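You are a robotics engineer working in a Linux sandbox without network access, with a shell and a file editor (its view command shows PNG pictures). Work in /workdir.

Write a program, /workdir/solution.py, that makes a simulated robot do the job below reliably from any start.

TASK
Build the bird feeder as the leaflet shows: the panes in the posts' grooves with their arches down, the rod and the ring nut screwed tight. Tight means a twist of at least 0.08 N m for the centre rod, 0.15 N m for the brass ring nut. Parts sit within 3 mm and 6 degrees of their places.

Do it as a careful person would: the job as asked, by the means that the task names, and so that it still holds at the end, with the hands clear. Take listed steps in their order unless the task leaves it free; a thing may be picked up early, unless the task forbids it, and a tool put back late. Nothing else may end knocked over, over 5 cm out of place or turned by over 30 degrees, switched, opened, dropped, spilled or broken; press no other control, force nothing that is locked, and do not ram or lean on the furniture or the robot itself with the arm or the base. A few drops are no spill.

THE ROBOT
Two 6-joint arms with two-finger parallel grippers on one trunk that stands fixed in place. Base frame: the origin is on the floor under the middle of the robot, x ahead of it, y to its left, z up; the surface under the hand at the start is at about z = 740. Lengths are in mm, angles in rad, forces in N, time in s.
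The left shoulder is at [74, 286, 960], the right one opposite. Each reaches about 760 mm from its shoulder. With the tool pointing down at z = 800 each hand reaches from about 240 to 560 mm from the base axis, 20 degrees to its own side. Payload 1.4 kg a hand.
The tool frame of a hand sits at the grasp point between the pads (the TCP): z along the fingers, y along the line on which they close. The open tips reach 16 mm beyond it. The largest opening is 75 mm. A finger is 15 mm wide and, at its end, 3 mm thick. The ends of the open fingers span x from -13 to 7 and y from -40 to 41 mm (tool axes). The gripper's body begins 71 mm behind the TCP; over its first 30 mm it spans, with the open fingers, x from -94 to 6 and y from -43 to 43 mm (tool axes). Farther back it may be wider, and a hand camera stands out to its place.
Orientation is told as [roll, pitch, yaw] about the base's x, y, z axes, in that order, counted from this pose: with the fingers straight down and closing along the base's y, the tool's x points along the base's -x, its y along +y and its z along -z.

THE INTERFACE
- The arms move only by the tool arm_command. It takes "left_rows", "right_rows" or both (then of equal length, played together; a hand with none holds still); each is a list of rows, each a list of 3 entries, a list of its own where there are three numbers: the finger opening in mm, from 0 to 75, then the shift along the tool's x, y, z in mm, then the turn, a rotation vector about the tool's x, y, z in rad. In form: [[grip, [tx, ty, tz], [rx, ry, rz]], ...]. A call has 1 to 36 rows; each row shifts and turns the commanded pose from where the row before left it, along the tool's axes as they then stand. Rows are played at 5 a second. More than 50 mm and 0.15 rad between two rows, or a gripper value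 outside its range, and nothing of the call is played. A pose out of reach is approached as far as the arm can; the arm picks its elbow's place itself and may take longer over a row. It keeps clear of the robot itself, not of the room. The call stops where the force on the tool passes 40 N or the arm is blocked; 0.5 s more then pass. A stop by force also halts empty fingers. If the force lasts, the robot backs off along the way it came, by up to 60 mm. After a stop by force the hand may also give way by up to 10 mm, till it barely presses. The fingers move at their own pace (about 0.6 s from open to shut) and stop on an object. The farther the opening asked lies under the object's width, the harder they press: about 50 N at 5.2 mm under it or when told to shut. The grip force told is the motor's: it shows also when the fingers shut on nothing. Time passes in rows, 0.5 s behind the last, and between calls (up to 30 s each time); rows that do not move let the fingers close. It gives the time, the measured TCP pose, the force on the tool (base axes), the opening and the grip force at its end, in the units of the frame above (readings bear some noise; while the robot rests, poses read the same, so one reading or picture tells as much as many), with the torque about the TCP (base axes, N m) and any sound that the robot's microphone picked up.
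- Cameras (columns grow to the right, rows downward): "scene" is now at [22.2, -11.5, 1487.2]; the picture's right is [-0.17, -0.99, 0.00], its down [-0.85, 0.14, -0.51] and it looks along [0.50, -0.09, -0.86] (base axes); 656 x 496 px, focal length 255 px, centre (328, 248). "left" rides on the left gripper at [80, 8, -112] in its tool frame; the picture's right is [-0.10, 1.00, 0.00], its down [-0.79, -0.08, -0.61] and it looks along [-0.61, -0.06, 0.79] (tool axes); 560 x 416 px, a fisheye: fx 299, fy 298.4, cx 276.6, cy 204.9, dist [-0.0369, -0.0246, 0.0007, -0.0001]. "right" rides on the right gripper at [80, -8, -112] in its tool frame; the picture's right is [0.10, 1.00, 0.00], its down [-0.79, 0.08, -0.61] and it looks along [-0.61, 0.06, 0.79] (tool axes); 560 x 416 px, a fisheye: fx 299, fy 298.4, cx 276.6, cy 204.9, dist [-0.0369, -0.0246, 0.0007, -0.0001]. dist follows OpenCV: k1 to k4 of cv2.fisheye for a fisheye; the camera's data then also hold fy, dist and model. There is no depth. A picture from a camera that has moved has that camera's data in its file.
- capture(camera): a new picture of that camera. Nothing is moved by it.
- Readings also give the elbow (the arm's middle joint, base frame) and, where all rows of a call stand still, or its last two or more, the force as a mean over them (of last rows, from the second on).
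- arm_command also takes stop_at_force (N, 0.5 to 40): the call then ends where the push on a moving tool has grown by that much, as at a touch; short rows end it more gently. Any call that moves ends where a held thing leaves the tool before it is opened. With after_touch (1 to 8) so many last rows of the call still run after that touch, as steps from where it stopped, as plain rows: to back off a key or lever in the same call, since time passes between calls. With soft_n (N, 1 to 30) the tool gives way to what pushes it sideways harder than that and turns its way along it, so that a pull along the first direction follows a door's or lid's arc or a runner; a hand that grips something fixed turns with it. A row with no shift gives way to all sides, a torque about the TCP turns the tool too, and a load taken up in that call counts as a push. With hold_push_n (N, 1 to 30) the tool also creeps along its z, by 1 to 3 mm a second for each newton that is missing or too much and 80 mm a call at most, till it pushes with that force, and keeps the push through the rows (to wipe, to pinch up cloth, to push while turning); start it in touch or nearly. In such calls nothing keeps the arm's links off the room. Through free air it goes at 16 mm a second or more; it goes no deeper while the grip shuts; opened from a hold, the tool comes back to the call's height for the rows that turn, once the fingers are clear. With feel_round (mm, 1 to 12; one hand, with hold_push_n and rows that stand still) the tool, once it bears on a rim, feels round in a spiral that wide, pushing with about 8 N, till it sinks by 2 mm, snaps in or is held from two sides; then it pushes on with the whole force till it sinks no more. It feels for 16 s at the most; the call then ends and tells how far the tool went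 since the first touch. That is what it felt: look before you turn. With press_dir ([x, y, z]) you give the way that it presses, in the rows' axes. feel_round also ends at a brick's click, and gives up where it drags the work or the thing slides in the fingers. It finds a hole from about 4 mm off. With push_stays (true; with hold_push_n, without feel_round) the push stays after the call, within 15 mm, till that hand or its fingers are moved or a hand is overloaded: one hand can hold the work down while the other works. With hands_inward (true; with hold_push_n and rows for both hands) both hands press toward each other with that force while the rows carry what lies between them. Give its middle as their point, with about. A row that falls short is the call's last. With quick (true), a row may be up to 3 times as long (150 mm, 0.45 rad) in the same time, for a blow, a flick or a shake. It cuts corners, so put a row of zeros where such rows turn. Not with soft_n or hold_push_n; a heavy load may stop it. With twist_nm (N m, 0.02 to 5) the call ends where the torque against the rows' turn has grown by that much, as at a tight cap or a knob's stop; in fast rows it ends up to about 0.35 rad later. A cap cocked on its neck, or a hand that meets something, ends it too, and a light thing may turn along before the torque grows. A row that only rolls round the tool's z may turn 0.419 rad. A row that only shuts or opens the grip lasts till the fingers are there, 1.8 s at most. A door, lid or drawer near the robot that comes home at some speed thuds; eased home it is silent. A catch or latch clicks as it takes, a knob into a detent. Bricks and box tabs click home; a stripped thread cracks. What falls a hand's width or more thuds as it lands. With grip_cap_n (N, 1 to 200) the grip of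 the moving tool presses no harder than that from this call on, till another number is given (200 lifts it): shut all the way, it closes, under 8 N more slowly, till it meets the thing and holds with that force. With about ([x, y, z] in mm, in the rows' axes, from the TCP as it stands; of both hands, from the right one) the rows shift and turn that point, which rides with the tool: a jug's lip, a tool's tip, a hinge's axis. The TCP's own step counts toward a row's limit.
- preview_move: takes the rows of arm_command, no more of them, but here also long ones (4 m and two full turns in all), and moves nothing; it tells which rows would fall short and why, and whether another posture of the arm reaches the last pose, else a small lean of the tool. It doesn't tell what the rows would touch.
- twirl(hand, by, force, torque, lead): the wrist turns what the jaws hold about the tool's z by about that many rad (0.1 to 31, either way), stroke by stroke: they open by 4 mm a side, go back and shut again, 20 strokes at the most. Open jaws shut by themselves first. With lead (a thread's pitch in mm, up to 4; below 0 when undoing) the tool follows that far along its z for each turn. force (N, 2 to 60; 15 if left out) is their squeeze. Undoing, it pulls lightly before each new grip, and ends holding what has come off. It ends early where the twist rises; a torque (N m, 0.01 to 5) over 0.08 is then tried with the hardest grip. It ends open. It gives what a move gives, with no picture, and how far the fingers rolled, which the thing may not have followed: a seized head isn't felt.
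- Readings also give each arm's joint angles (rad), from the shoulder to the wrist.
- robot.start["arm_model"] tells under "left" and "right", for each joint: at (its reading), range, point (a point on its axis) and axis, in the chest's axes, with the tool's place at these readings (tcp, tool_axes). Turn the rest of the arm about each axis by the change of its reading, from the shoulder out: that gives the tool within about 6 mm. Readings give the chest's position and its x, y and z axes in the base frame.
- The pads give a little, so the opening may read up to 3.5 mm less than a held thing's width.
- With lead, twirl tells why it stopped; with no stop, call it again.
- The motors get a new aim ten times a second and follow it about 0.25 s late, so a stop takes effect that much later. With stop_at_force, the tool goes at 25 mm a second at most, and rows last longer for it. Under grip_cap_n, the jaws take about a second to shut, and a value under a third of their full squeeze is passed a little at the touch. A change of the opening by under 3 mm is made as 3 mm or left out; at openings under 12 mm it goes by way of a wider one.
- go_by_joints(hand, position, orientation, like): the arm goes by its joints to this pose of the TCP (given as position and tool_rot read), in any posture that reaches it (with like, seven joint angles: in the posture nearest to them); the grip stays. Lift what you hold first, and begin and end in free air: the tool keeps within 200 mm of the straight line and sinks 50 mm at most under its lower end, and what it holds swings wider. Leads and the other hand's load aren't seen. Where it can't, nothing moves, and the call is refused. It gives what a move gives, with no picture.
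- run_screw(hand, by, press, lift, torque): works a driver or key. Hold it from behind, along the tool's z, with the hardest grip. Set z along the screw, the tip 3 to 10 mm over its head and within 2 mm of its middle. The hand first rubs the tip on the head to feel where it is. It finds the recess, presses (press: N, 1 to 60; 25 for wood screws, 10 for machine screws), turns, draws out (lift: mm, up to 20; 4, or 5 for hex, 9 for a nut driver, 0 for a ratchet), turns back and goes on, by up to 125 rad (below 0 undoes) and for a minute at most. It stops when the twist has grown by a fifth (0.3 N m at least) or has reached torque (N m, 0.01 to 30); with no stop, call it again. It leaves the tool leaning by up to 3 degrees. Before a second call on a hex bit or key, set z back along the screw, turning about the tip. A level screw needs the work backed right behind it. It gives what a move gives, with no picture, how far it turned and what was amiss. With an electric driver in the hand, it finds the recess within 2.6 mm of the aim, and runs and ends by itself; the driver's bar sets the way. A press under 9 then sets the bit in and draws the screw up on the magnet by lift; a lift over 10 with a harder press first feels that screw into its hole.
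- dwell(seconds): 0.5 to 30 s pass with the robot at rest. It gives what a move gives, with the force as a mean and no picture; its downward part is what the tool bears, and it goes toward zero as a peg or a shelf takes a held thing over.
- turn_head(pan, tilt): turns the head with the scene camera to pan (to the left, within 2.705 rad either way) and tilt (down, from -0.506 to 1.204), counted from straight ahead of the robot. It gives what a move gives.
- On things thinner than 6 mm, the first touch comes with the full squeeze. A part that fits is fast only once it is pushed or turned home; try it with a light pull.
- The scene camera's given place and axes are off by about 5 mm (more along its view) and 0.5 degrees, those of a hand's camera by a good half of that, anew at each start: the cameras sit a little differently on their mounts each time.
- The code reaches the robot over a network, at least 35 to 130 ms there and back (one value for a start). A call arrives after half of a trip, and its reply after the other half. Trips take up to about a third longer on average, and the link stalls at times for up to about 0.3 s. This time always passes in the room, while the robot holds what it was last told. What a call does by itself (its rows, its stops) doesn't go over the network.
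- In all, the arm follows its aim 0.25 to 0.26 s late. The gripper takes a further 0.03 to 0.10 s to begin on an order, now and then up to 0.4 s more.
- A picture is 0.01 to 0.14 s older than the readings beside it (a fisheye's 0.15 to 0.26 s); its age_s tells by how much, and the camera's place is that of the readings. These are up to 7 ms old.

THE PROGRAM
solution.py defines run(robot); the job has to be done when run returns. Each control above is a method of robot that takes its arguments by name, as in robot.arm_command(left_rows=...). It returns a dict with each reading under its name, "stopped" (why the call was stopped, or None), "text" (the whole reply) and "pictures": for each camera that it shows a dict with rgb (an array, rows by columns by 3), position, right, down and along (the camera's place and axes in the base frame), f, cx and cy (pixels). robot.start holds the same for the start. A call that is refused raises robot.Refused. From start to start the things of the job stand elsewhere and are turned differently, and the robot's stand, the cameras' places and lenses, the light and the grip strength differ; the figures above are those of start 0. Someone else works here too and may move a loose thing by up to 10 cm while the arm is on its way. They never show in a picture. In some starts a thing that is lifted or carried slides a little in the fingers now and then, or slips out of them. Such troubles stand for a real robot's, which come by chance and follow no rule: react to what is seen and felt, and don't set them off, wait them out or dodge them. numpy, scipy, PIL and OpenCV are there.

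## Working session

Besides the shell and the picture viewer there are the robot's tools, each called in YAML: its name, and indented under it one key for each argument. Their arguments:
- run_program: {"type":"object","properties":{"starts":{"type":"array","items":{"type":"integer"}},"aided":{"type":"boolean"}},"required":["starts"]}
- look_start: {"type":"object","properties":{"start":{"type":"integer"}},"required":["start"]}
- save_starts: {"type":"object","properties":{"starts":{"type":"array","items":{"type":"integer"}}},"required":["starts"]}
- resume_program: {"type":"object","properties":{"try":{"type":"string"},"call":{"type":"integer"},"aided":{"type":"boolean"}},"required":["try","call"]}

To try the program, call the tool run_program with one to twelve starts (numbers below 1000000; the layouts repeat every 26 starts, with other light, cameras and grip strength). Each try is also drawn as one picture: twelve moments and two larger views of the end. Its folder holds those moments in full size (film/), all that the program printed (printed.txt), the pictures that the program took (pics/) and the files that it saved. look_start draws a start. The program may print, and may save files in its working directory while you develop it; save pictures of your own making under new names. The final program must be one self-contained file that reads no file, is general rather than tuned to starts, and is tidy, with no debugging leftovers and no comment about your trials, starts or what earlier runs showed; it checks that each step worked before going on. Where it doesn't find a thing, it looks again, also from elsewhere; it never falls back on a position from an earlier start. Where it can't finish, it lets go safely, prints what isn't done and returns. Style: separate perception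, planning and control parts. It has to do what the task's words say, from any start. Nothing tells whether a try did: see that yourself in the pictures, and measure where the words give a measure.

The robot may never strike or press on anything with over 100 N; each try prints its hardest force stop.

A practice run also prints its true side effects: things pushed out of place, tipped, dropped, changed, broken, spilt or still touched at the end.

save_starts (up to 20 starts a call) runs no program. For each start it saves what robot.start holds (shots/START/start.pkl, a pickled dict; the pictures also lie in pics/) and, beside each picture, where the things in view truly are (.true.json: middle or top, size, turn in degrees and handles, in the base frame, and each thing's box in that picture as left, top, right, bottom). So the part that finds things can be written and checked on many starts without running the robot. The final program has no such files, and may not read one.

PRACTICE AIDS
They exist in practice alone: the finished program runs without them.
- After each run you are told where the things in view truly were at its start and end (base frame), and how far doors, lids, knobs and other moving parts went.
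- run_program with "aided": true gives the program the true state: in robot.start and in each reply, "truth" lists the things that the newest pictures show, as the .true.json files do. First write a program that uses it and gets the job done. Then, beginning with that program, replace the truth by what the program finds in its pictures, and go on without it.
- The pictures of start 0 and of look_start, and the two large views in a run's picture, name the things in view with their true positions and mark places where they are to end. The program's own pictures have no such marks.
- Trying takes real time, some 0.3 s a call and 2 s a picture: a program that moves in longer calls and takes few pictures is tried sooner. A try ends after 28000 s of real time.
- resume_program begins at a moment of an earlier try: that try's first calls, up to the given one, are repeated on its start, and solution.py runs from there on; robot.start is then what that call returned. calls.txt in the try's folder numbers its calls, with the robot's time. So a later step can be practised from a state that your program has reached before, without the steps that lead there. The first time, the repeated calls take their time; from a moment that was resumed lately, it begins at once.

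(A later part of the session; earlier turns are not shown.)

```bash
cd /workdir && cat src/d_vision.py src/f_world.py
```

```text
# ======================================================================================================================
# Perception: pictures, edges and the fitting of poses
# ======================================================================================================================

class Node:
    """A pose that hangs on a parent's; with a shape it is a thing that can be seen and hit."""

    def __init__(self, t, parent=None, shape=None, name=""):
        self.t, self.parent, self.shape, self.name = t, parent, shape, name

    def world(self):
        return self.t if self.parent is None else self.parent.world() @ self.t

    def hangs_on(self, other):
        return self is other or (self.parent is not None and self.parent.hangs_on(other))


def relative(node, reference):
    """A node's pose in the frame of another, or of the room."""
    return node.world() if reference is None else inv(reference.world()) @ node.world()


def camera_pose(picture):
    u, _, vt = np.linalg.svd(np.stack([picture["right"], picture["down"], picture["along"]], 1))
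    return pose(picture["position"], u @ vt)


class View:
    """One picture and the camera's node (x right, y down, z along)."""

    def __init__(self, picture, node):
        self.node = node
        self.rgb = picture["rgb"].astype(np.float32)
        self.focal = vec(picture["f"], picture.get("fy", picture["f"]))
        self.centre = vec(picture["cx"], picture["cy"])
        self.dist = np.array(picture["dist"], float) if picture.get("model") == "fisheye" else None
        self.size = np.array(self.rgb.shape[1::-1])

    def _stretch(self, angle):
        a2, k = angle * angle, self.dist
        return 1 + a2 * (k[0] + a2 * (k[1] + a2 * (k[2] + a2 * k[3])))

    def pixels(self, c):
        """Where points, given in the camera's axes, show."""
        if self.dist is None:
            return c[..., :2] / np.maximum(c[..., 2:], 1e-3) * self.focal + self.centre
        r = np.hypot(c[..., :1], c[..., 1:2]) + 1e-9
        angle = np.minimum(np.arctan2(r, c[..., 2:]), 1.4)
        return c[..., :2] * (angle * self._stretch(angle) / r) * self.focal + self.centre

    def project(self, points):
        return self.pixels(carry(inv(self.node.world()), points))

    def rays(self, pixels):
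        xy = (np.asarray(pixels, float) - self.centre) / self.focal
        depth = np.ones_like(xy[..., :1])
        if self.dist is not None:
            r = np.linalg.norm(xy, axis=-1, keepdims=True) + 1e-9
            angle = r
            for _ in range(10):
                angle = r / self._stretch(angle)
            xy, depth = xy * np.sin(angle) / r, np.cos(angle)
        return unit(np.concatenate([xy, depth], -1)) @ self.node.world()[:3, :3].T

    def eye(self):
        return self.node.world()[:3, 3]

    def on_level(self, pixels, z):
        rays, eye = self.rays(pixels), self.eye()
        return eye + rays * (z - eye[2]) / np.minimum(rays[..., 2:], -1e-3)

    def inside(self, pixels, margin=4):
        within = ((pixels > margin) & (pixels < self.size - 1 - margin)).all(-1)
        if self.dist is not None:
            within &= np.linalg.norm((pixels - self.centre) / self.focal, axis=-1) < 0.9
        return within

    def sample(self, pixels):
        return cv2.remap(self.rgb, pixels.astype(np.float32), None, cv2.INTER_LINEAR, borderMode=cv2.BORDER_REPLICATE)


def likeness(rgb, colour):
    """A value that is higher on a thing of this colour than on what may lie behind it."""
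    r, g, b = np.moveaxis(np.log(rgb + 12.0), -1, 0)
    if colour in ("wood", "copper"):
        return r - b
    if colour == "red":
        return 2 * (r - g)
    if colour == "green":
        return 2 * g - r - b - np.abs(r - b) * 0.5
    if colour == "glass":
        return 2 * (g - r) - 2 * np.maximum(b - g, 0)
    if colour in ("yellow", "brass"):
        return (r + g) / 2 - b
    if colour == "blue":
        return b - r
    return -(r + g + b) / 3


class Trace:
    """The visible edge points of one thing in one view, and the edges that the picture has near them."""

    def __init__(self, view, thing, others):
        self.view, self.thing = view, thing
        t, eye = thing.world(), view.eye()
        points, along, outward, kind = thing.shape.outline(carry(inv(t), eye))
        world = carry(t, points)
        pixels = view.project(world)
        tangent = view.project(world + along @ t[:3, :3].T) - pixels
        out = view.project(world + outward @ t[:3, :3].T) - pixels
        normal = unit(tangent[:, ::-1] * (1, -1))
        normal *= np.where((normal * out).sum(1) < 0, -1, 1)[:, None]
        scale = view.focal[0] / np.linalg.norm(world - eye, axis=1)
        keep = view.inside(pixels) & (np.linalg.norm(tangent, axis=1) > 0.25 * scale)
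        lifted = world + unit(eye - world) * 1.2 + outward @ t[:3, :3].T * 0.3
        for other in others:
            back = inv(other.world())
            if keep.any() and in_front(other.shape, carry(back, eye), carry(back, lifted[keep])):
                swell = 0.0 if other is thing else 1.0
                keep[keep] = ~other.shape.hides(carry(back, eye), carry(back, lifted[keep]), swell)
        self.points, self.kind, self.normal, self.pixels = points[keep], kind[keep], normal[keep], pixels[keep]
        self.found, self.strength = self.pixels.copy(), np.zeros(len(self.points))

    def responses(self, reach):
        """How much each place on each point's normal, in half pixels, looks like that point's edge."""
        s = np.arange(-2 * reach - 6, 2 * reach + 7) / 2
        rgb = self.view.sample(self.pixels[:, None] + s[None, :, None] * self.normal[:, None])
        change = rgb[:, 4:-8] - rgb[:, 8:-4]
        contrast = np.sqrt((change ** 2).mean(2))
        like = likeness(rgb, self.thing.shape.colour)
        agrees = np.clip((like[:, 2:-10] - like[:, 10:-2]) / 0.2, 0, 1)
        lit = change[..., 0] if self.thing.shape.colour == "wood" else change.mean(2)
        kind = self.kind[:, None]
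        slope = np.where(kind == LIT, np.maximum(lit, 0), contrast)
        return s[6:-6], slope, slope / (slope + 15) * np.where(kind == SKIN, agrees, 1)

    def search(self, reach):
        if not len(self.points):
            return
        s, slope, score = self.responses(reach)
        peak = (slope[:, 1:-1] >= slope[:, :-2]) & (slope[:, 1:-1] > slope[:, 2:]) & (slope[:, 1:-1] > 5)
        score = score[:, 1:-1] * peak
        best = (score * np.exp(-0.7 * (s[1:-1] / reach) ** 2)).argmax(1)
        rows = np.arange(len(best))
        a, b, c = (slope[rows, best + k] for k in range(3))
        at = s[best + 1] + np.clip(0.25 * (a - c) / np.minimum(a - 2 * b + c, -1e-6), -0.25, 0.25)
        self.found = self.pixels + at[:, None] * self.normal
        self.strength = np.where(score[rows, best] > 0.2, score[rows, best], 0)

    def misfit(self):
        now = self.view.project(carry(self.thing.world(), self.points))
        return ((self.found - now) * self.normal).sum(1)

    def share(self, tolerance=1.0):
        """The share of the visible edge points that have an edge at their place."""
        return float(((np.abs(self.misfit()) < tolerance) & (self.strength > 0)).sum()) / max(len(self.points), 1)

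    def gradient(self):
        """The world points and how their misfit falls as they move."""
        world = carry(self.thing.world(), self.points)
        moved = self.view.project(world[:, None] + np.vstack([np.zeros(3), 0.1 * np.eye(3)]))
        return world, ((moved[:, 1:] - moved[:, :1]) * self.normal[:, None]).sum(2) / 0.1


def in_front(shape, eye, points):
    """Whether a shape's bounding ball meets any line of sight."""
    sight = points - eye
    s = np.clip(sight @ (shape.middle - eye) / (sight ** 2).sum(1), 0, 1)
    return bool((np.linalg.norm(eye + s[:, None] * sight - shape.middle, axis=1) < shape.radius + 2).any())


class Belief:
    """What is known of a node's pose beforehand: its present value, with a spread along and round its own axes."""

    def __init__(self, node, spread):
        self.node, self.mean = node, node.t.copy()
        spread = np.asarray(spread, float)
        self.weight = np.diag(spread ** -2.0) if spread.ndim == 1 else np.linalg.inv(spread)
        self.covariance = np.linalg.inv(self.weight)


def adjust(traces, beliefs, tolerance, rounds=3):
    """Moves the believed nodes till the edge points lie on the edges found; gives the pictures' weight matrix."""
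    n = 6 * len(beliefs)
    for _ in range(rounds):
        seen, pull = np.zeros((n, n)), np.zeros(n)
        for trace in traces:
            if not len(trace.points):
                continue
            misfit, (world, gradient) = trace.misfit(), trace.gradient()
            weight = trace.strength * np.maximum(1 - (misfit / tolerance) ** 2, 0) ** 2 / max(0.3 * tolerance, 0.5) ** 2
            jacobian = np.zeros((len(misfit), n))
            for i, belief in enumerate(beliefs):
                sign = int(trace.thing.hangs_on(belief.node)) - int(trace.view.node.hangs_on(belief.node))
                if sign:
                    t = belief.node.world()
                    jacobian[:, 6 * i:6 * i + 3] = sign * gradient @ t[:3, :3]
                    jacobian[:, 6 * i + 3:6 * i + 6] = sign * cross(world - t[:3, 3], gradient) @ t[:3, :3]
            seen += jacobian.T @ (jacobian * weight[:, None])
            pull += jacobian.T @ (weight * misfit)
        total = seen.copy()
        for i, belief in enumerate(beliefs):
            part = slice(6 * i, 6 * i + 6)
            total[part, part] += belief.weight
            pull[part] -= belief.weight @ offset(belief.mean, belief.node.t)
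        covariance = np.linalg.inv(total)
        for i, belief in enumerate(beliefs):
            part = slice(6 * i, 6 * i + 6)
            belief.node.t = belief.node.t @ step((covariance @ pull)[part])
            belief.covariance = covariance[part, part]
    return seen


def fit(pairs, beliefs, others, reaches=(6, 4, 2)):
    """Fits the believed nodes to the (view, thing) pairs, searching ever nearer; gives the traces and their weight."""
    for reach in reaches:
        traces = [Trace(view, thing, others) for view, thing in pairs]
        for trace in traces:
            trace.search(reach)
        adjust(traces, beliefs, 1.2 * reach, 2)
        seen = adjust(traces, beliefs, max(0.6 * reach, 1.3), 2)
    return traces, seen


def best_slide(traces, reach, turns=(0.0,)):
    """The slide and turn in the picture that lay the traces best on edges: (score, slide, turn, pivot)."""
    traces = [trace for trace in traces if len(trace.points)]
    pixels = np.vstack([trace.pixels for trace in traces])
    normal = np.vstack([trace.normal for trace in traces])
    pivot = pixels.mean(0)
    lever = ((pixels - pivot)[:, ::-1] * (-1, 1) * normal).sum(1)
    wide = int(1.42 * reach + np.abs(lever).max() * max(turns) + 2)
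    score = np.vstack([trace.responses(wide)[2] for trace in traces]).astype(np.float32)
    score = cv2.blur(cv2.dilate(score, np.ones((1, 3), np.uint8)), (5, 1))
    slides = np.array(list(itertools.product(np.arange(-reach, reach + 0.1, max(1.0, reach / 14)), repeat=2)))
    rows = np.arange(0, len(pixels), len(pixels) // 300 + 1)
    best = (-1.0, None, 0.0, pivot)
    for angle in turns:
        at = np.rint(2 * (slides @ normal[rows].T + angle * lever[rows] + wide)).astype(int)
        total = score[rows, at].mean(1) * (1 - 0.1 * (slides ** 2).sum(1) / reach ** 2)
        if total.max() > best[0]:
            best = (float(total.max()), slides[total.argmax()], angle, pivot)
    return best


def slide_into_place(view, things, beliefs, others, reach, turns=(0.0,)):
    """A first, coarse fit: moves the believed nodes so that the things slide onto the edges that suit them best."""
    traces = [Trace(view, thing, others) for thing in things]
    if sum(len(trace.points) for trace in traces) < 8:
        return 0.0
    score, slide, angle, pivot = best_slide(traces, reach, turns)
    for trace in traces:
        trace.found = trace.pixels + slide + angle * (trace.pixels - pivot)[:, ::-1] * (-1, 1)
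        trace.strength[:] = 100.0
    adjust(traces, beliefs, 4.0 * reach + 20)
    return score


class World:
    """The robot and the things as far as they are known, and how pictures improve on that."""

    SLACK = vec(0.15, 0.15, 0.15, 0.001, 0.001, 0.001)
    PLAY = vec(0.45, 0.45, 0.45, 0.0015, 0.0015, 0.0015)

    def __init__(self, start):
        self.estimate, self.things = Estimate(), []
        self.left, self.right = self.arms = [Arm(name, start) for name in ("left", "right")]
        self.plate = Node(pose(), None, plate_shape(), "plate")
        self.head = Node(camera_pose(start["pictures"]["scene"]))
        self.head_camera = Node(pose(), self.head)
        self.estimate.doubt(self.head_camera, (5, 5, 8, 0.009, 0.009, 0.009))
        for arm in self.arms:
            for i, (link, axis) in enumerate(zip(arm.links, arm.axes)):
                turns = (0.003 if i else 0.013) + 0.03 * np.abs(axis)
                self.estimate.doubt(link, np.r_[(0.5, 0.5, 0.5) if i else (6, 4, 2), turns])
            self.estimate.doubt(arm.tool, self.PLAY)
            self.estimate.doubt(arm.camera, (2.2, 2.2, 2.2, 0.004, 0.004, 0.004))

    def read(self, reply):
        for arm in self.arms:
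            before = arm.q
            arm.read(reply)
            moved = np.abs(arm.q - before).max()
            if moved > 0.003:
                self.estimate.fade(arm.tool, arm.nominal[6], 0.85 * math.exp(-moved / 0.4), self.PLAY)

    def view(self, name, picture):
        if name == "scene":
            self.head.t = camera_pose(picture)
            return View(picture, self.head_camera)
        return View(picture, (self.left if name == "left" else self.right).camera)

    def solids(self):
        return self.things + [self.plate] + self.left.body + self.right.body

    def blinds(self):
        """All that may hide a thing from a camera."""
        return [node for node in self.solids() if node.name != "camera"]

    def try_fit(self, views, thing):
        """Fits a thing in some views, within what is known of it: (share of edges found, surprise, the fit's result)."""
        estimate, others = self.estimate, self.blinds()
        camera = views[0].node
        before = estimate.spread(thing, camera) + np.diag(self.SLACK ** 2)
        belief = Belief(thing, before)
        reach, twist = pixel_doubt(views[0], thing, before)
        if reach > 4:
            turns = np.linspace(-twist, twist, 2 * int(twist / 0.03) + 1) if twist > 0.03 else (0.0,)
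            slide_into_place(views[0], [thing], [belief], others, min(round(reach), 36), turns)
        traces, _ = fit([(view, thing) for view in views], [belief], others, (7, 5, 3, 2) if reach > 8 else (4, 3, 2))
        count = sum(len(trace.points) for trace in traces)
        share = sum(trace.share() * len(trace.points) for trace in traces) / (count + 6)
        change = offset(belief.mean, thing.t)
        thing.t = belief.mean
        return share, change @ belief.weight @ change, (thing, camera, before, change, belief.covariance)

    def measure(self, view, thing, least=0.5):
        """Improves the estimate by a thing's edges in a view; tells whether the thing was seen where it should be."""
        share, surprise, result = self.try_fit([view], thing)
        if share < least or surprise > 40:
            return False
        self.estimate.learn(*result)
        return True


def pixel_doubt(view, thing, covariance):
    """How far, in pixels, a thing may show from where it is expected, and how far turned."""
    t, middle = thing.world(), thing.shape.middle
    sight = carry(inv(t), view.eye()) - middle
    moves = adjoint(pose(-middle))
    covariance = moves @ covariance @ moves.T
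    across = np.eye(3) - np.outer(unit(sight), unit(sight))
    slide = math.sqrt(np.linalg.eigvalsh(across @ covariance[:3, :3] @ across)[-1])
    twist = math.sqrt(unit(sight) @ covariance[3:, 3:] @ unit(sight))
    return 3 * slide * view.focal[0] / norm(sight), min(3 * twist, 0.3)
```

```bash
cd /workdir && cat src/g_find.py tmp/t5.py tmp/lib.py tmp/ba.py tmp/t3.py
```

```text
# ======================================================================================================================
# Perception: finding things by colour and silhouette
# ======================================================================================================================

# For each colour: the range of hue (degrees), of saturation, and of brightness against the table's.
COLOURS = {"red": (-47, -10, 0.27, 9, -9, 9), "copper": (-52, -20, 0.35, 9, -9, 9), "wood": (-71, -47, 0.22, 9, -9, 9),
           "yellow": (-100, -70, 0.5, 9, -9, 9), "brass": (-105, -66, 0.25, 9, -9, 9),
           "green": (-178, -120, 0.17, 9, -9, 0.1), "glass": (-195, -110, 0.12, 9, 0.08, 9),
           "blue": (-240, -205, 0.36, 9, -9, 0), "table": (-245, -195, 0.13, 0.33, -0.8, 0.3),
           "steel": (-270, 90, 0, 0.11, -0.6, 9), "paper": (-270, 90, 0, 0.14, 0.15, 9)}


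class Ground:
    """A view laid out on the table's plane, in square cells: which of them are in sight, and their colours."""

    def __init__(self, view, low, high, cell, robot):
        self.low, self.cell, self.eye = np.asarray(low, float), cell, view.eye()
        x, y = np.meshgrid(np.arange(low[0], high[0], cell), np.arange(low[1], high[1], cell))
        self.points = np.stack([x, y, np.full_like(x, TABLE)], -1)
        pixels = view.project(self.points)
        self.seen = view.inside(pixels, 2)
        coarse = self.points[::3, ::3]
        hidden = np.zeros(coarse.shape[:2], np.uint8)
        for node in robot:
            back = inv(node.world())
            swell = 15.0 if node.name == "arm" else 0.5 + 0.012 * norm(carry(back, self.eye))
            eye, points = carry(back, self.eye), carry(back, coarse.reshape(-1, 3))
            if in_front(node.shape, eye, points):
                hidden |= node.shape.hides(eye, points, swell).reshape(hidden.shape)
        hidden = cv2.dilate(np.kron(hidden, np.ones((3, 3), np.uint8)), np.ones((3, 3), np.uint8))
        self.seen &= hidden[:x.shape[0], :x.shape[1]] == 0
        r, g, b = np.moveaxis(np.log(view.sample(pixels) + 8), -1, 0)
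        tones, usual = np.stack([r - g, b - g, g], -1), vec(-0.17, 0.13, 5.0)
        table = self.seen & (np.abs(tones - usual) < (0.13, 0.11, 0.4)).all(-1)
        if table.sum() > 0.1 * self.seen.sum() + 50:
            tones += usual - np.median(tones[table], 0)
        self.hue = (np.degrees(np.arctan2(tones[..., 1], tones[..., 0])) + 270) % 360 - 270
        self.saturation, self.light = np.hypot(tones[..., 0], tones[..., 1]), tones[..., 2] - usual[2]

    def mask(self, colour):
        mask = self.seen.copy()
        for values, (low, high) in zip((self.hue, self.saturation, self.light), np.reshape(COLOURS[colour], (3, 2))):
            mask &= (values >= low) & (values <= high)
        return mask.astype(np.uint8)

    def _outlines(self, shape, t):
        """The convex outlines, in cells, that a shape's solids cover."""
        outlines = []
        for _, corners, _ in shape.solids:
            sight = carry(t, corners) - self.eye
            cast = self.eye[:2] + sight[:, :2] * (TABLE - self.eye[2]) / np.minimum(sight[:, 2:], -20)
            outlines.append(cv2.convexHull(((cast - self.low) / self.cell).astype(np.float32))[:, 0])
        return outlines

    @staticmethod
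    def _paint(outlines, origin, size):
        image = np.zeros(size[::-1], np.uint8)
        for outline in outlines:
            cv2.fillConvexPoly(image, np.rint(8 * (outline - origin)).astype(np.int32), 1, cv2.LINE_8, 3)
        return image

    def cover(self, node, margin=3.0):
        """Takes the cells out of sight that a known thing covers."""
        covered = self._paint(self._outlines(node.shape, node.world()), 0, self.seen.shape[::-1])
        self.seen &= cv2.dilate(covered, disc(margin / self.cell)) == 0

    def _match(self, mask, shape, t, reach):
        """The best overlap of a shape's silhouette with a mask, within reach of pose t: (score, pose)."""
        outlines = self._outlines(shape, t)
        ring = max(2, round(5 / self.cell))
        origin = np.floor(np.vstack(outlines).min(0)).astype(int) - ring
        size = np.ceil(np.vstack(outlines).max(0)).astype(int) + ring + 1 - origin
        if size.max() > 400:
            return 0.0, t
        inner = self._paint(outlines, origin, tuple(size))
        border = cv2.dilate(inner, disc(ring)) - inner
        reach = np.ceil(np.divide(reach, self.cell)).astype(int) * np.ones(2, int)
        move = np.c_[np.eye(2), reach - origin]
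        colour, seen = (cv2.warpAffine(image, move, tuple(size + 2 * reach), flags=cv2.INTER_NEAREST)
                        for image in (mask, self.seen.view(np.uint8)))
        hit, spill, shown = (cv2.matchTemplate(image, kernel, cv2.TM_CCORR)
                             for image, kernel in ((colour, inner), (colour, border), (seen, inner)))
        score = hit / (0.6 * shown + 0.4 * inner.sum() + spill)
        row, column = np.unravel_index(score.argmax(), score.shape)
        return float(score.max()), shift(*(vec(column, row) - reach) * self.cell, 0) @ t

    def locate(self, shape, rests):
        """The poses at which a shape best explains the patches of its colour: [(score, pose)], the best first.

        Each rest is a pose of the shape over the table's origin, and the turn after which it looks the same.
        """
        mask = self.mask(shape.colour)
        count, labels, boxes, _ = cv2.connectedComponentsWithStats(cv2.dilate(mask, disc(6 / self.cell)))
        least = 0.15 * ConvexHull(carry(rests[0][0], shape.solids[0][1])[:, :2]).volume / self.cell ** 2
        found = []
        for label in np.flatnonzero(np.bincount(labels[mask > 0], minlength=count) > max(least, 6)):
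            middle = np.r_[self.low + (boxes[label, :2] + boxes[label, 2:4] / 2) * self.cell, TABLE]
            reach = boxes[label, 2:4] * self.cell / 2
            for rest, period in rests:
                height = carry(rest, shape.middle)[2]
                spot = middle + (self.eye - middle) * height / (self.eye[2] - TABLE) - carry(rest, shape.middle)
                pivot = spot + carry(rest, shape.middle)
                yaws = np.arange(0, period, 0.2) if period else [0]
                score, t = max((self._match(mask, shape, spun(pose(spot) @ rest, pivot, yaw), reach) for yaw in yaws),
                               key=first)
                for yaws in ((-0.07, 0, 0.07), (-0.025, 0, 0.025)):
                    score, t = max((self._match(mask, shape, spun(t, carry(t, shape.middle), yaw), 12)
                                    for yaw in (yaws if period else [0])), key=first)
                found.append((score, t))
        return sorted(found, key=first, reverse=True)

    def table_sides(self):
        """Between which values of y the table lies."""
        band = (self.points[0, :, 0] > 200) & (self.points[0, :, 0] < 650)
        share = self.mask("table")[:, band].sum(1) / (self.seen[:, band].sum(1) + 10)
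        on = np.flatnonzero(cv2.blur(share[:, None], (1, 5))[:, 0] > 0.3)
        return self.points[on[[0, -1]], 0, 1] if len(on) else self.points[[0, -1], 0, 1]

    def leaflet(self, sides):
        """The ends of the lower edge of the sheet that stands on the table, if there is one."""
        x, y = self.points[..., 0], self.points[..., 1]
        paper = self.mask("paper") & (x > 450) & (x < 900) & (y > sides[0] + 20) & (y < sides[1] - 20)
        paper = cv2.morphologyEx(paper, cv2.MORPH_CLOSE, disc(10 / self.cell))
        paper = cv2.morphologyEx(paper, cv2.MORPH_OPEN, disc(10 / self.cell))
        _, labels, boxes, _ = cv2.connectedComponentsWithStats(paper)
        if len(boxes) < 2 or boxes[1:, 4].max() * self.cell ** 2 < 8000:
            return None
        sheet = self.points[labels == 1 + boxes[1:, 4].argmax()]
        foot = sheet[sheet[:, 0] < sheet[:, 0].min() + 60]
        return foot[:, 0].min(), foot[:, 1].min(), foot[:, 1].max()


def disc(radius):
    return cv2.getStructuringElement(cv2.MORPH_ELLIPSE, (2 * round(radius) + 1,) * 2)


def first(pair):
    return pair[0]
from ba import *
import json
def truth(s):
    T=json.load(open(f'../shots/{s}/pics/000_scene.true.json')); return T if isinstance(T,list) else T['things']
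def row(shape,ts):
    g=Shape(shape.colour)
    for t in ts:
        for _,c,_ in shape.solids: g.solid(carry(t,c))
    return g.done()
def lying(shape,r):
    t=turn(r); return shift(0,0,-carry(t,shape.corners)[:,2].min())@t
posts=row(post_shape(),[shift(46*i-69,0,14) for i in range(4)]); panes=row(pane_shape(),[flat(40*i-60,0,4,PI/2) for i in range(4)])
I=pose(); P=perch_shape(); N=nut_shape()
kinds=[('post',posts,[(I,PI)],1,post_rack_shape()),('pane',panes,[(I,PI)],1,pane_rack_shape()),('base',base_shape(),[(I,PI)],1,None),('block',perch_block_shape(),[(I,PI)],1,None),('frame',frame_shape(),[(I,PI/2)],1,None),('rodb',rod_block_shape(),[(I,PI/2)],1,None),
 ('roof',roof_shape(),[(I,PI/2)],1,None),('cone',cone_shape(),[(I,0)],1,None),('perch',P,[(lying(P,X*PI/2),2*PI),(shift(0,0,16),PI)],4,None),('cup',cup_shape(),[(I,0)],2,None),('washer',washer_shape(),[(I,0)],1,None),('nut',N,[(lying(N,X*PI/2),2*PI)],1,None)]
ims=[]
for s in range(20):
    t0=time.time(); S=pickle.load(open(f'../shots/{s}/start.pkl','rb')); W=World(S); v=W.view('scene',S['pictures']['scene']); T=truth(s)
    G=Ground(v,(165,-850),(900,950),2.5,W.blinds()); sides=G.table_sides(); lf=G.leaflet(sides)
    im=v.sample(v.project(G.points)).astype(np.uint8)[:,:,::-1].copy(); im[~G.seen]//=2
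    y=G.points[...,1]; G.seen&=(y>sides[0]-40)&(y<sides[1]+10)
    if lf: G.seen&=~((G.points[...,0]>lf[0])&(y>lf[1]-10))
    out=[]
    for name,sh,rests,n,rack in kinds:
        for k in range(n):
            F=G.locate(sh,rests)
            if not F: out.append(f'{name} -'); continue
            sc,t=F[0]; c=carry(t,sh.middle); tr=[x for x in T if name in x['name']]
            e=''
            if tr:
                cs=np.array([x['centre'][:2] for x in tr]); cs=cs.mean(0,keepdims=True) if rack else cs; e='/%d'%np.linalg.norm(cs-c[:2],axis=1).min()
            out.append(f'{name} {sc:.2f}{e}')
            if sc<.3: continue
            for o in G._outlines(sh,t): cv2.polylines(im,[np.rint(o).astype(np.int32)],True,(0,0,255))
            if name!='block': G.cover(Node(t,None,sh))
            else: blk=Node(t,None,sh); sv=G.seen.copy(); G.cover(blk); G.seen|=sv&(G.hue<-110)
            if rack: G.cover(Node(t,None,rack))
    print(s,sides,np.round(lf) if lf else None,' '.join(out),'%.1fs'%(time.time()-t0)); ims.append(im.transpose(1,0,2)[::-1,::-1][:,60:650])
grid(ims[:18],3,'a.png')
import glob,pickle,sys,time
_src=''.join(open(f).read() for f in sorted(glob.glob('/workdir/src/[a-z]_*.py')))
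open('/workdir/tmp/_all.py','w').write(_src)
from _all import *
np.set_printoptions(precision=3,suppress=True,linewidth=200)
def campose(P): 
    M=np.stack([P['right'],P['down'],P['along']],1); u,_,vt=np.linalg.svd(M); return pose(P['position'],u@vt)
def draw(view,traces,scale=2,crop=None,flip=True):
    im=cv2.resize(view.rgb.astype(np.uint8)[:,:,::-1],None,fx=scale,fy=scale,interpolation=cv2.INTER_CUBIC)
    for tr in traces:
        if not len(tr.points): continue
        now=view.project(carry(tr.thing.world(),tr.points)); ok=(np.abs(tr.misfit())<1)&(tr.strength>0)
        for u,o in zip(now,ok): cv2.circle(im,tuple(np.rint(((u+.5)*scale-.5)*16).astype(int)),14,(0,255,0) if o else (0,0,255),-1,cv2.LINE_AA,4)
    if flip: im=im[::-1,::-1]
    if crop: im=im[int(crop[1]*scale):int(crop[3]*scale),int(crop[0]*scale):int(crop[2]*scale)]
    return np.ascontiguousarray(im)
def grid(ims,cols,out):
    ims=list(ims)
    while len(ims)%cols: ims.append(np.zeros_like(ims[0]))
    cv2.imwrite(out,np.vstack([np.hstack(ims[i:i+cols]) for i in range(0,len(ims),cols)]))
from lib import *
from scipy.spatial import cKDTree
from scipy.spatial.transform import Rotation as Rot
def toolpose(r,h): return pose(r[h+'_position'],Rot.from_euler('xyz',r[h+'_tool_rot']).as_matrix()@TOOL_DOWN)
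def ba_step(traces,beliefs,builder,p,sd,things,tol=1.5,p0=None):
    """joint step on shape parameters (dict) and beliefs; things: nodes whose shape is builder(p)"""
    keys=[k for k in p if sd.get(k,0)>0]; m=len(keys); n=m+6*len(beliefs)
    sh=[builder({**p,k:p[k]+0.003}) for k in keys]
    H=np.zeros((n,n)); g=np.zeros(n); res=[]
    for tr in traces:
        if not len(tr.points): continue
        mis=tr.misfit(); world,grad=tr.gradient(); w=tr.strength*np.maximum(1-(mis/tol)**2,0)**2/0.25
        J=np.zeros((len(mis),n)); res.append(mis[w>0])
        if any(tr.thing is t for t in things):
            T=tr.thing.world(); eye=carry(inv(T),tr.view.eye())
            for i,s in enumerate(sh):
                Q=s.outline(eye)[0]; d,idx=cKDTree(Q).query(tr.points); dd=np.where((d<0.02)[:,None],Q[idx]-tr.points,0)/0.003
                J[:,i]=((dd@T[:3,:3].T)*grad).sum(1)
        for i,b in enumerate(beliefs):
            sign=int(tr.thing.hangs_on(b.node))-int(tr.view.node.hangs_on(b.node))
            if sign:
                t=b.node.world(); J[:,m+6*i:m+6*i+3]=sign*grad@t[:3,:3]; J[:,m+6*i+3:m+6*i+6]=sign*cross(world-t[:3,3],grad)@t[:3,:3]
        c=np.nonzero(np.abs(J).sum(0))[0]; Jc=J[:,c]
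        H[np.ix_(c,c)]+=Jc.T@(Jc*w[:,None]); g[c]+=Jc.T@(w*mis)
    for i,k in enumerate(keys):
        H[i,i]+=sd[k]**-2
        if p0: g[i]-=(p[k]-p0[k])*sd[k]**-2
    for i,b in enumerate(beliefs):
        s=slice(m+6*i,m+6*i+6); H[s,s]+=b.weight; g[s]-=b.weight@offset(b.mean,b.node.t)
    C=np.linalg.inv(H); d=C@g
    for i,k in enumerate(keys): p[k]+=d[i]
    for i,b in enumerate(beliefs): b.node.t=b.node.t@step(d[m+6*i:m+6*i+6])
    S=builder(p)
    for t in things: t.shape=S
    return {k:(round(p[k],2),round(np.sqrt(C[i,i]),2)) for i,k in enumerate(keys)},np.concatenate(res).std()
def bundle(pairs,beliefs,builder,p,sd,things,others,reaches=(4,3,3,2,2,2)):
    p0=dict(p)
    for r in reaches:
        traces=[Trace(v,t,others(v)) for v,t in pairs]
        for tr in traces: tr.search(r)
        out=ba_step(traces,beliefs,builder,p,sd,things,max(1.3,r*0.9),p0)
    print(', '.join(f'{k}={v[0]}±{v[1]}' for k,v in out[0].items()),'rms %.2f'%out[1])
    traces=[Trace(v,t,others(v)) for v,t in pairs]
    for tr in traces: tr.search(2)
    return traces
from ba import *
D=pickle.load(open('../runs/006_start1/log.pkl','rb')); l=D['log'][116]; v=View(l['pic'],Node(campose(l['pic']))); print(v.eye())
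# profile along the plane y=-120, as a function of the angle in the x-z plane
e=v.eye(); ang=np.radians(np.arange(-10,70,0.5)); pts=e+np.c_[-np.cos(ang),-np.full(len(ang),1.6),-np.sin(ang)]*100
c=v.sample(v.project(pts)[None])[0]
prev=None
for a,k in zip(np.degrees(ang),c):
    if prev is None or np.abs(k-prev).max()>18: print(round(a,1),k.round(0),end='; ')
    prev=k
print()
ims=[]
for s in range(20):
    S=pickle.load(open(f'../shots/{s}/start.pkl','rb')); P=S['pictures']['scene']; v=View(P,Node(campose(P)))
    if s<4: print(v.eye(),S['head pan, tilt'],P['f'])
    X_,Y_=np.meshgrid(np.arange(1100,50,-5.),np.arange(1000,-900,-5.),indexing='ij')
    im=v.sample(v.project(np.stack([X_,Y_,np.full_like(X_,740)],-1))).astype(np.uint8)[:,:,::-1].copy()
    for x in range(100,1100,200): im[(1100-x)//5,::4]=(0,0,255)
    for y in range(-800,1000,200): im[::4,(1000-y)//5]=(0,0,255) if y else (0,255,255)
    cv2.putText(im,str(s),(3,15),0,.5,(0,0,0)); ims.append(im)
grid(ims,4,'a.png')
```

View /workdir/start0/pics/000_scene.png

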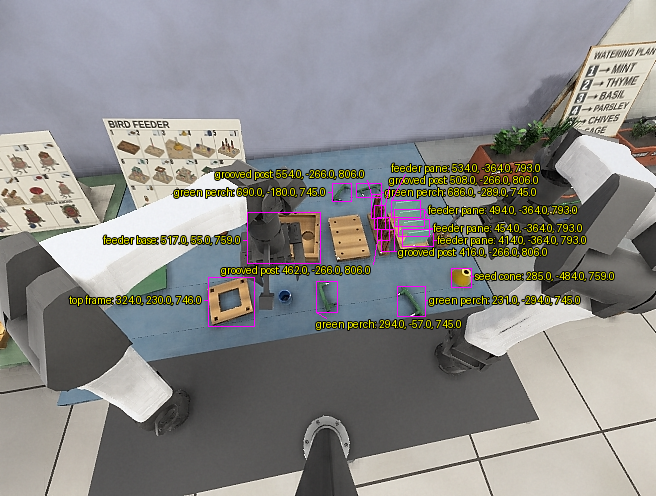

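```bash
cd /workdir && ls runs/*/ | head -80; ls tmp/*.png; cat tmp/exlib.py; cat solution.py | tail -60
```

```text
runs/002_start1/:
pics

runs/003_start1/:
calls.txt
film
film.png
l0.pkl
l0.png
l1.pkl
l1.png
l2.pkl
l2.png
l3.pkl
l3.png
pics
printed.txt
s0.pkl
s0.png
solution.py

runs/004_start1/:
base0.pkl
base0.png
base1.pkl
base1.png
base2.pkl
base2.png
calls.txt
cone.pkl
cone.png
cup.pkl
cup.png
film
film.png
frame0.pkl
frame0.png
frame1.pkl
frame1.png
leaf1.pkl
leaf1.png
leaf2.pkl
leaf2.png
leaf3.pkl
leaf3.png
leaf4.pkl
leaf4.png
leaf5.pkl
leaf5.png
leaf7.pkl
leaf7.png
nut0.pkl
nut0.png
pane0.pkl
pane0.png
pane2.pkl
pane2.png
perch0.pkl
perch0.png
perch1.pkl
perch1.png
pics
post0.pkl
post0.png
post1.pkl
post1.png
printed.txt
rod0.pkl
rod0.png
rod1.pkl
rod1.png
roof1.pkl
roof1.png
solution.py
washer.pkl
washer.png

runs/005_start13/:
calls.txt
film
tmp/a.png
tmp/b.png
tmp/c.png
tmp/d.png
tmp/sheet0.png
tmp/sheet12.png
tmp/sheet18.png
tmp/sheet6.png
import numpy as np, cv2, pickle, json
from scipy.spatial.transform import Rotation as Rot
R0=np.diag([-1.,1,-1])
def rpy2R(r): return Rot.from_euler('xyz',r).as_matrix()@R0
def R2rpy(R): return Rot.from_matrix(R@R0.T).as_euler('xyz')
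class H:
    def __init__(s,robot):
        s.r=robot; s.last=robot.start; s.g={'left':75,'right':75}; s.n=0
        s.cmd={h:s.pose(h) for h in ('left','right')}
    def pose(s,h): return np.array(s.last[h+'_position'],float), rpy2R(s.last[h+'_tool_rot'])
    def rows(s,h,p,R,step=45,ang=0.14):
        p0,Ra=s.cmd[h]; p=np.array(p,float)
        rv=Rot.from_matrix(Ra.T@R).as_rotvec()
        n=int(max(1,np.ceil(np.linalg.norm(p-p0)/step),np.ceil(np.linalg.norm(rv)/ang)))
        out=[];Rc=Ra
        for i in range(n):
            out.append([s.g[h],list(map(float,Rc.T@(p-p0)/n)),list(map(float,rv/n))]); Rc=Rc@Rot.from_rotvec(rv/n).as_matrix()
        return out
    def go(s,h,p,R,step=45,show=True,**kw):
        rows=s.rows(h,p,R,step)
        for i in range(0,len(rows),36):
            s.last=s.r.arm_command(**{h+'_rows':rows[i:i+36]},**kw)
        s.cmd[h]=(np.array(p,float),R)
        q,Q=s.pose(h)
        if show: print(h,'cmd',np.round(p,1),'err',np.round(q-p,1),np.round(np.degrees(Rot.from_matrix(Q@R.T).as_rotvec()),2),'F',s.last[h+'_force'],s.last['stopped'],list(s.last['pictures']))
    def snap(s,c,name):
        r=s.r.capture(camera=c); P=r['pictures'][c]
        pickle.dump({k:v for k,v in r.items()},open(name+'.pkl','wb'))
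        cv2.imwrite(name+'.png',P['rgb'][:,:,::-1]); return r
class Kin:
    def __init__(s,start,h):
        m=start['arm_model'][h]; k=[i for i,r in enumerate(m['range']) if r[1]>r[0]]; s.k=k
        c=np.array(start['chest position'],float)
        s.at=np.array(m['at'])[k]; s.rng=np.array(m['range'])[k]; s.pt=np.array(m['point'])[k]+c
        s.ax=np.array(m['axis'])[k]; s.ax/=np.linalg.norm(s.ax,axis=1)[:,None]
        s.tcp=np.array(m['tcp'])+c; s.R=Rot.from_matrix(np.array(m['tool_axes']).T).as_matrix()
    def fk(s,q):
        R=np.eye(3);t=np.zeros(3);P=[];A=[]
        for i in range(6):
            P.append(R@s.pt[i]+t);A.append(R@s.ax[i])
            Ri=cv2.Rodrigues(s.ax[i]*(q[i]-s.at[i]))[0]; t=t+R@(s.pt[i]-Ri@s.pt[i]); R=R@Ri
        p=R@s.tcp+t; P=np.array(P);A=np.array(A)
        return p,R@s.R,np.vstack([np.cross(A,p-P).T,A.T]),P
    def ik(s,p,R,q0=None):
        q=(s.at if q0 is None else q0).copy()
        for it in range(80):
            pp,RR,J,_=s.fk(q); e=np.r_[p-pp,200*Rot.from_matrix(R@RR.T).as_rotvec()]; J[3:]*=200
            if np.linalg.norm(e)<0.05: break
            d=np.linalg.solve(J.T@J+25*np.eye(6),J.T@e); d*=min(1,0.4/abs(d).max())
            q=np.clip(q+d,s.rng[:,0],s.rng[:,1])
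        return q,np.linalg.norm(e)
class J:
    """joint-space driver"""
    def __init__(s,robot):
        s.r=robot; s.last=robot.start; s.g={'left':75,'right':75}
        s.K={a:Kin(robot.start,a) for a in ('left','right')}
        s.q={a:s.K[a].at.copy() for a in s.K}; s.log=[]
    def read(s,h): return np.array(s.last[h+'_joint angles'])[s.K[h].k]
    def rows(s,h,q1,speed=1.0):
        K=s.K[h]; q0=s.q[h]; n=1
        while True:
            T=[K.fk(q0+(q1-q0)*i/n)[:2] for i in range(n+1)]
            out=[[s.g[h],(A[1].T@(B[0]-A[0])).tolist(),Rot.from_matrix(A[1].T@B[1]).as_rotvec().tolist()] for A,B in zip(T,T[1:])]
            if max(max(np.linalg.norm(r[1])/48,np.linalg.norm(r[2])/0.145) for r in out)<=speed: return out
            n+=1
    def goq(s,h,q1,speed=1.0,still=0,tag='',**kw):
        rows=s.rows(h,q1,speed)+[[s.g[h],[0,0,0],[0,0,0]]]*still
        for i in range(0,len(rows),36):
            s.last=s.r.arm_command(**{h+'_rows':rows[i:i+36]},**kw)
        s.q[h]=np.array(q1)
        if 'reach' in s.last['text'] or s.last['stopped']: print('NOTE',s.last['stopped'],[l for l in s.last['text'].split('\n') if 'reach' in l])
        s.log.append(dict(kind='move',tag=tag,hand=h,cmd=np.array(q1),r={k:v for k,v in s.last.items() if k not in('pictures','truth')}))
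    def go(s,h,p,R,**kw):
        q,e=s.K[h].ik(np.array(p,float),R,s.q[h])
        if e>1: print('unreachable',np.round(p),e); return False
        s.goq(h,q,**kw); return True
    def snap(s,c,tag=''):
        r=s.r.capture(camera=c); P=r['pictures'][c]
        s.log.append(dict(kind='pic',tag=tag,hand=c,pic=P,cmd={k:v.copy() for k,v in s.q.items()},r={k:v for k,v in s.last.items() if k not in('pictures','truth')})); return P
    def save(s):
        pickle.dump(dict(start=s.r.start,log=s.log),open('log.pkl','wb'))
CAM={'left':np.array([80,8,-112.]),'right':np.array([80,-8,-112.])}
def play(j,h,qs,tag='',**kw):
    K=j.K[h]; T=[K.fk(q)[:2] for q in [j.q[h]]+list(qs)]
    rows=[[j.g[h],(A[1].T@(B[0]-A[0])).tolist(),Rot.from_matrix(A[1].T@B[1]).as_rotvec().tolist()] for A,B in zip(T,T[1:])]
    j.last=j.r.arm_command(**{h+'_rows':rows},**kw); j.q[h]=np.array(qs[-1])
    if 'reach' in j.last['text'] or j.last['stopped']: print('NOTE',j.last['stopped'],[l for l in j.last['text'].split('\n') if 'reach' in l])
    j.log.append(dict(kind='move',tag=tag,hand=h,cmd=j.q[h].copy(),r={k:v for k,v in j.last.items() if k not in('pictures','truth')}))
    def go(s,h,p,R,**kw):
        q,e=s.K[h].ik(np.array(p,float),R,s.q[h])
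        if e>1: print('unreachable',np.round(p),e); return False
        s.goq(h,q,**kw); return True
    def snap(s,c,tag=''):
        r=s.r.capture(camera=c); P=r['pictures'][c]
        s.log.append(dict(kind='pic',tag=tag,hand=c,pic=P,cmd={k:v.copy() for k,v in s.q.items()},r={k:v for k,v in s.last.items() if k not in('pictures','truth')})); return P
    def save(s):
        pickle.dump(dict(start=s.r.start,log=s.log),open('log.pkl','wb'))
CAM={'left':np.array([80,8,-112.]),'right':np.array([80,-8,-112.])}
def play(j,h,qs,tag='',**kw):
    K=j.K[h]; T=[K.fk(q)[:2] for q in [j.q[h]]+list(qs)]
    rows=[[j.g[h],(A[1].T@(B[0]-A[0])).tolist(),Rot.from_matrix(A[1].T@B[1]).as_rotvec().tolist()] for A,B in zip(T,T[1:])]
    j.last=j.r.arm_command(**{h+'_rows':rows},**kw); j.q[h]=np.array(qs[-1])
    if 'reach' in j.last['text'] or j.last['stopped']: print('NOTE',j.last['stopped'],[l for l in j.last['text'].split('\n') if 'reach' in l])
    j.log.append(dict(kind='move',tag=tag,hand=h,cmd=j.q[h].copy(),r={k:v for k,v in j.last.items() if k not in('pictures','truth')}))
import time
def run(robot):
    j=J(robot); rng=np.random.default_rng(0); h='right'
    mode=round(robot.start['left_position'][1])
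    j.go('left',[280,380,970],rpy2R([0,-0.3,0.3]))
    j.go(h,[280,-200,960],rpy2R([0,-0.3,0.5]))
    if mode==258:
        j.go(h,[300,-30,880],rpy2R([0,-0.3,0.5])); q=j.q[h].copy(); s=np.array([1,1,-1,1,1,1.])
        for rep in range(10):
            for name in ('plain','rand','d1','d2','ramp','d3'):
                t=q+rng.normal(0,0.004,6)
                seq={'plain':[t+.02*s]*3+[t],'rand':[t+.02*rng.choice([-1,1],6)]*3+[t],
                 'd1':[t+a*s*(-1)**i for i,a in enumerate([.016,.013,.011,.009,.007,.006,.005,.004,.003,.002,0])],
                 'd2':[t+a*s*(-1)**i for i,a in enumerate([.012,.009,.007,.005,.004,.003,.002,0]) for _ in (0,1)],
                 'd3':[t+a*s*(-1)**i for i,a in enumerate([.02,.02,.014,.014,.008,.008,0])],
                 'ramp':[t+.02*s]*2+[t+a*s for a in np.linspace(.02,0,9)]}[name]
                play(j,h,seq,name)
    else:
        j.g[h]=0
        for n,(p,rp) in enumerate([([330,-20,0],[0,0,0.8]),([330,-20,0],[0,-0.6,0.8]),([330,-20,0],[0.5,0,0.8]),([250,-100,0],[0,0.3,1.2])]):
            R=rpy2R(rp); P=lambda z:np.array([p[0],p[1],z])-R@[0,0,16]
            j.go(h,P(850),R); j.go(h,P(765),R)
            for z in range(760,700,-6):
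                j.go(h,P(z),R,tag=f'press{n}',still=3)
                if j.last.get('right_mean force',[0,0,0])[2]>13: break
            q=j.q[h].copy()
            for i in range(6):
                for d in (0.02,-0.02): j.goq(h,q+d*np.eye(6)[i],tag=f'jog{n}',still=3)
            j.go(h,P(850),R)
        j.g[h]=30; j.g['left']=14
        j.go(h,[280,-200,960],rpy2R([0,-0.3,0.5]))
        for nm,RL,RR in (('same',rpy2R([-0.785,0,0]),rpy2R([0.785,0,0])),):
            j.go('left',np.array([330,0,900])-RL@[0,0,10],RL); j.go(h,np.array([300,0,900])-RR@[0,0,90],RR)
            for d in (40,60,70,80,90):
                print(nm,d,robot.preview_move(right_rows=[[30,[0,0,d],[0,0,0]]])['text'])
            j.snap('left','ho'); j.snap('right','ho'); j.snap('scene','ho')
            j.go(h,np.array([300,0,900])-RR@[0,0,10],RR,speed=0.3); print(j.last['text'])
            j.snap('left','ho'); j.snap('right','ho'); j.snap('scene','ho')
            j.go(h,np.array([300,0,900])-RR@[0,0,130],RR)
        RL=rpy2R([0,-0.9,-1.5]); j.go('left',[300,130,940],RL); j.g['left']=75
        j.go('left',[300,70,900],RL); j.g[h]=20
        for yaw,z in ((0,880),(0.8,880),(1.57,880),(0,830)):
            j.go(h,[290,-50,z],rpy2R([0,0,yaw]),still=3); j.snap('left',f'grip{yaw}')
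    j.save()
```

```bash
cd /workdir/runs/004_start1 && python3 -c "
import cv2,numpy as np
n=['leaf2','leaf4','post0','post1','pane0','pane2','rod0','roof1','nut0','washer','perch0','frame0']
ims=[cv2.imread(x+'.png')[::-1,::-1] for x in n]
cv2.imwrite('/workdir/tmp/a.png',np.vstack([np.hstack(ims[i:i+3]) for i in range(0,12,3)]))
"
```

```text
(no output)
```

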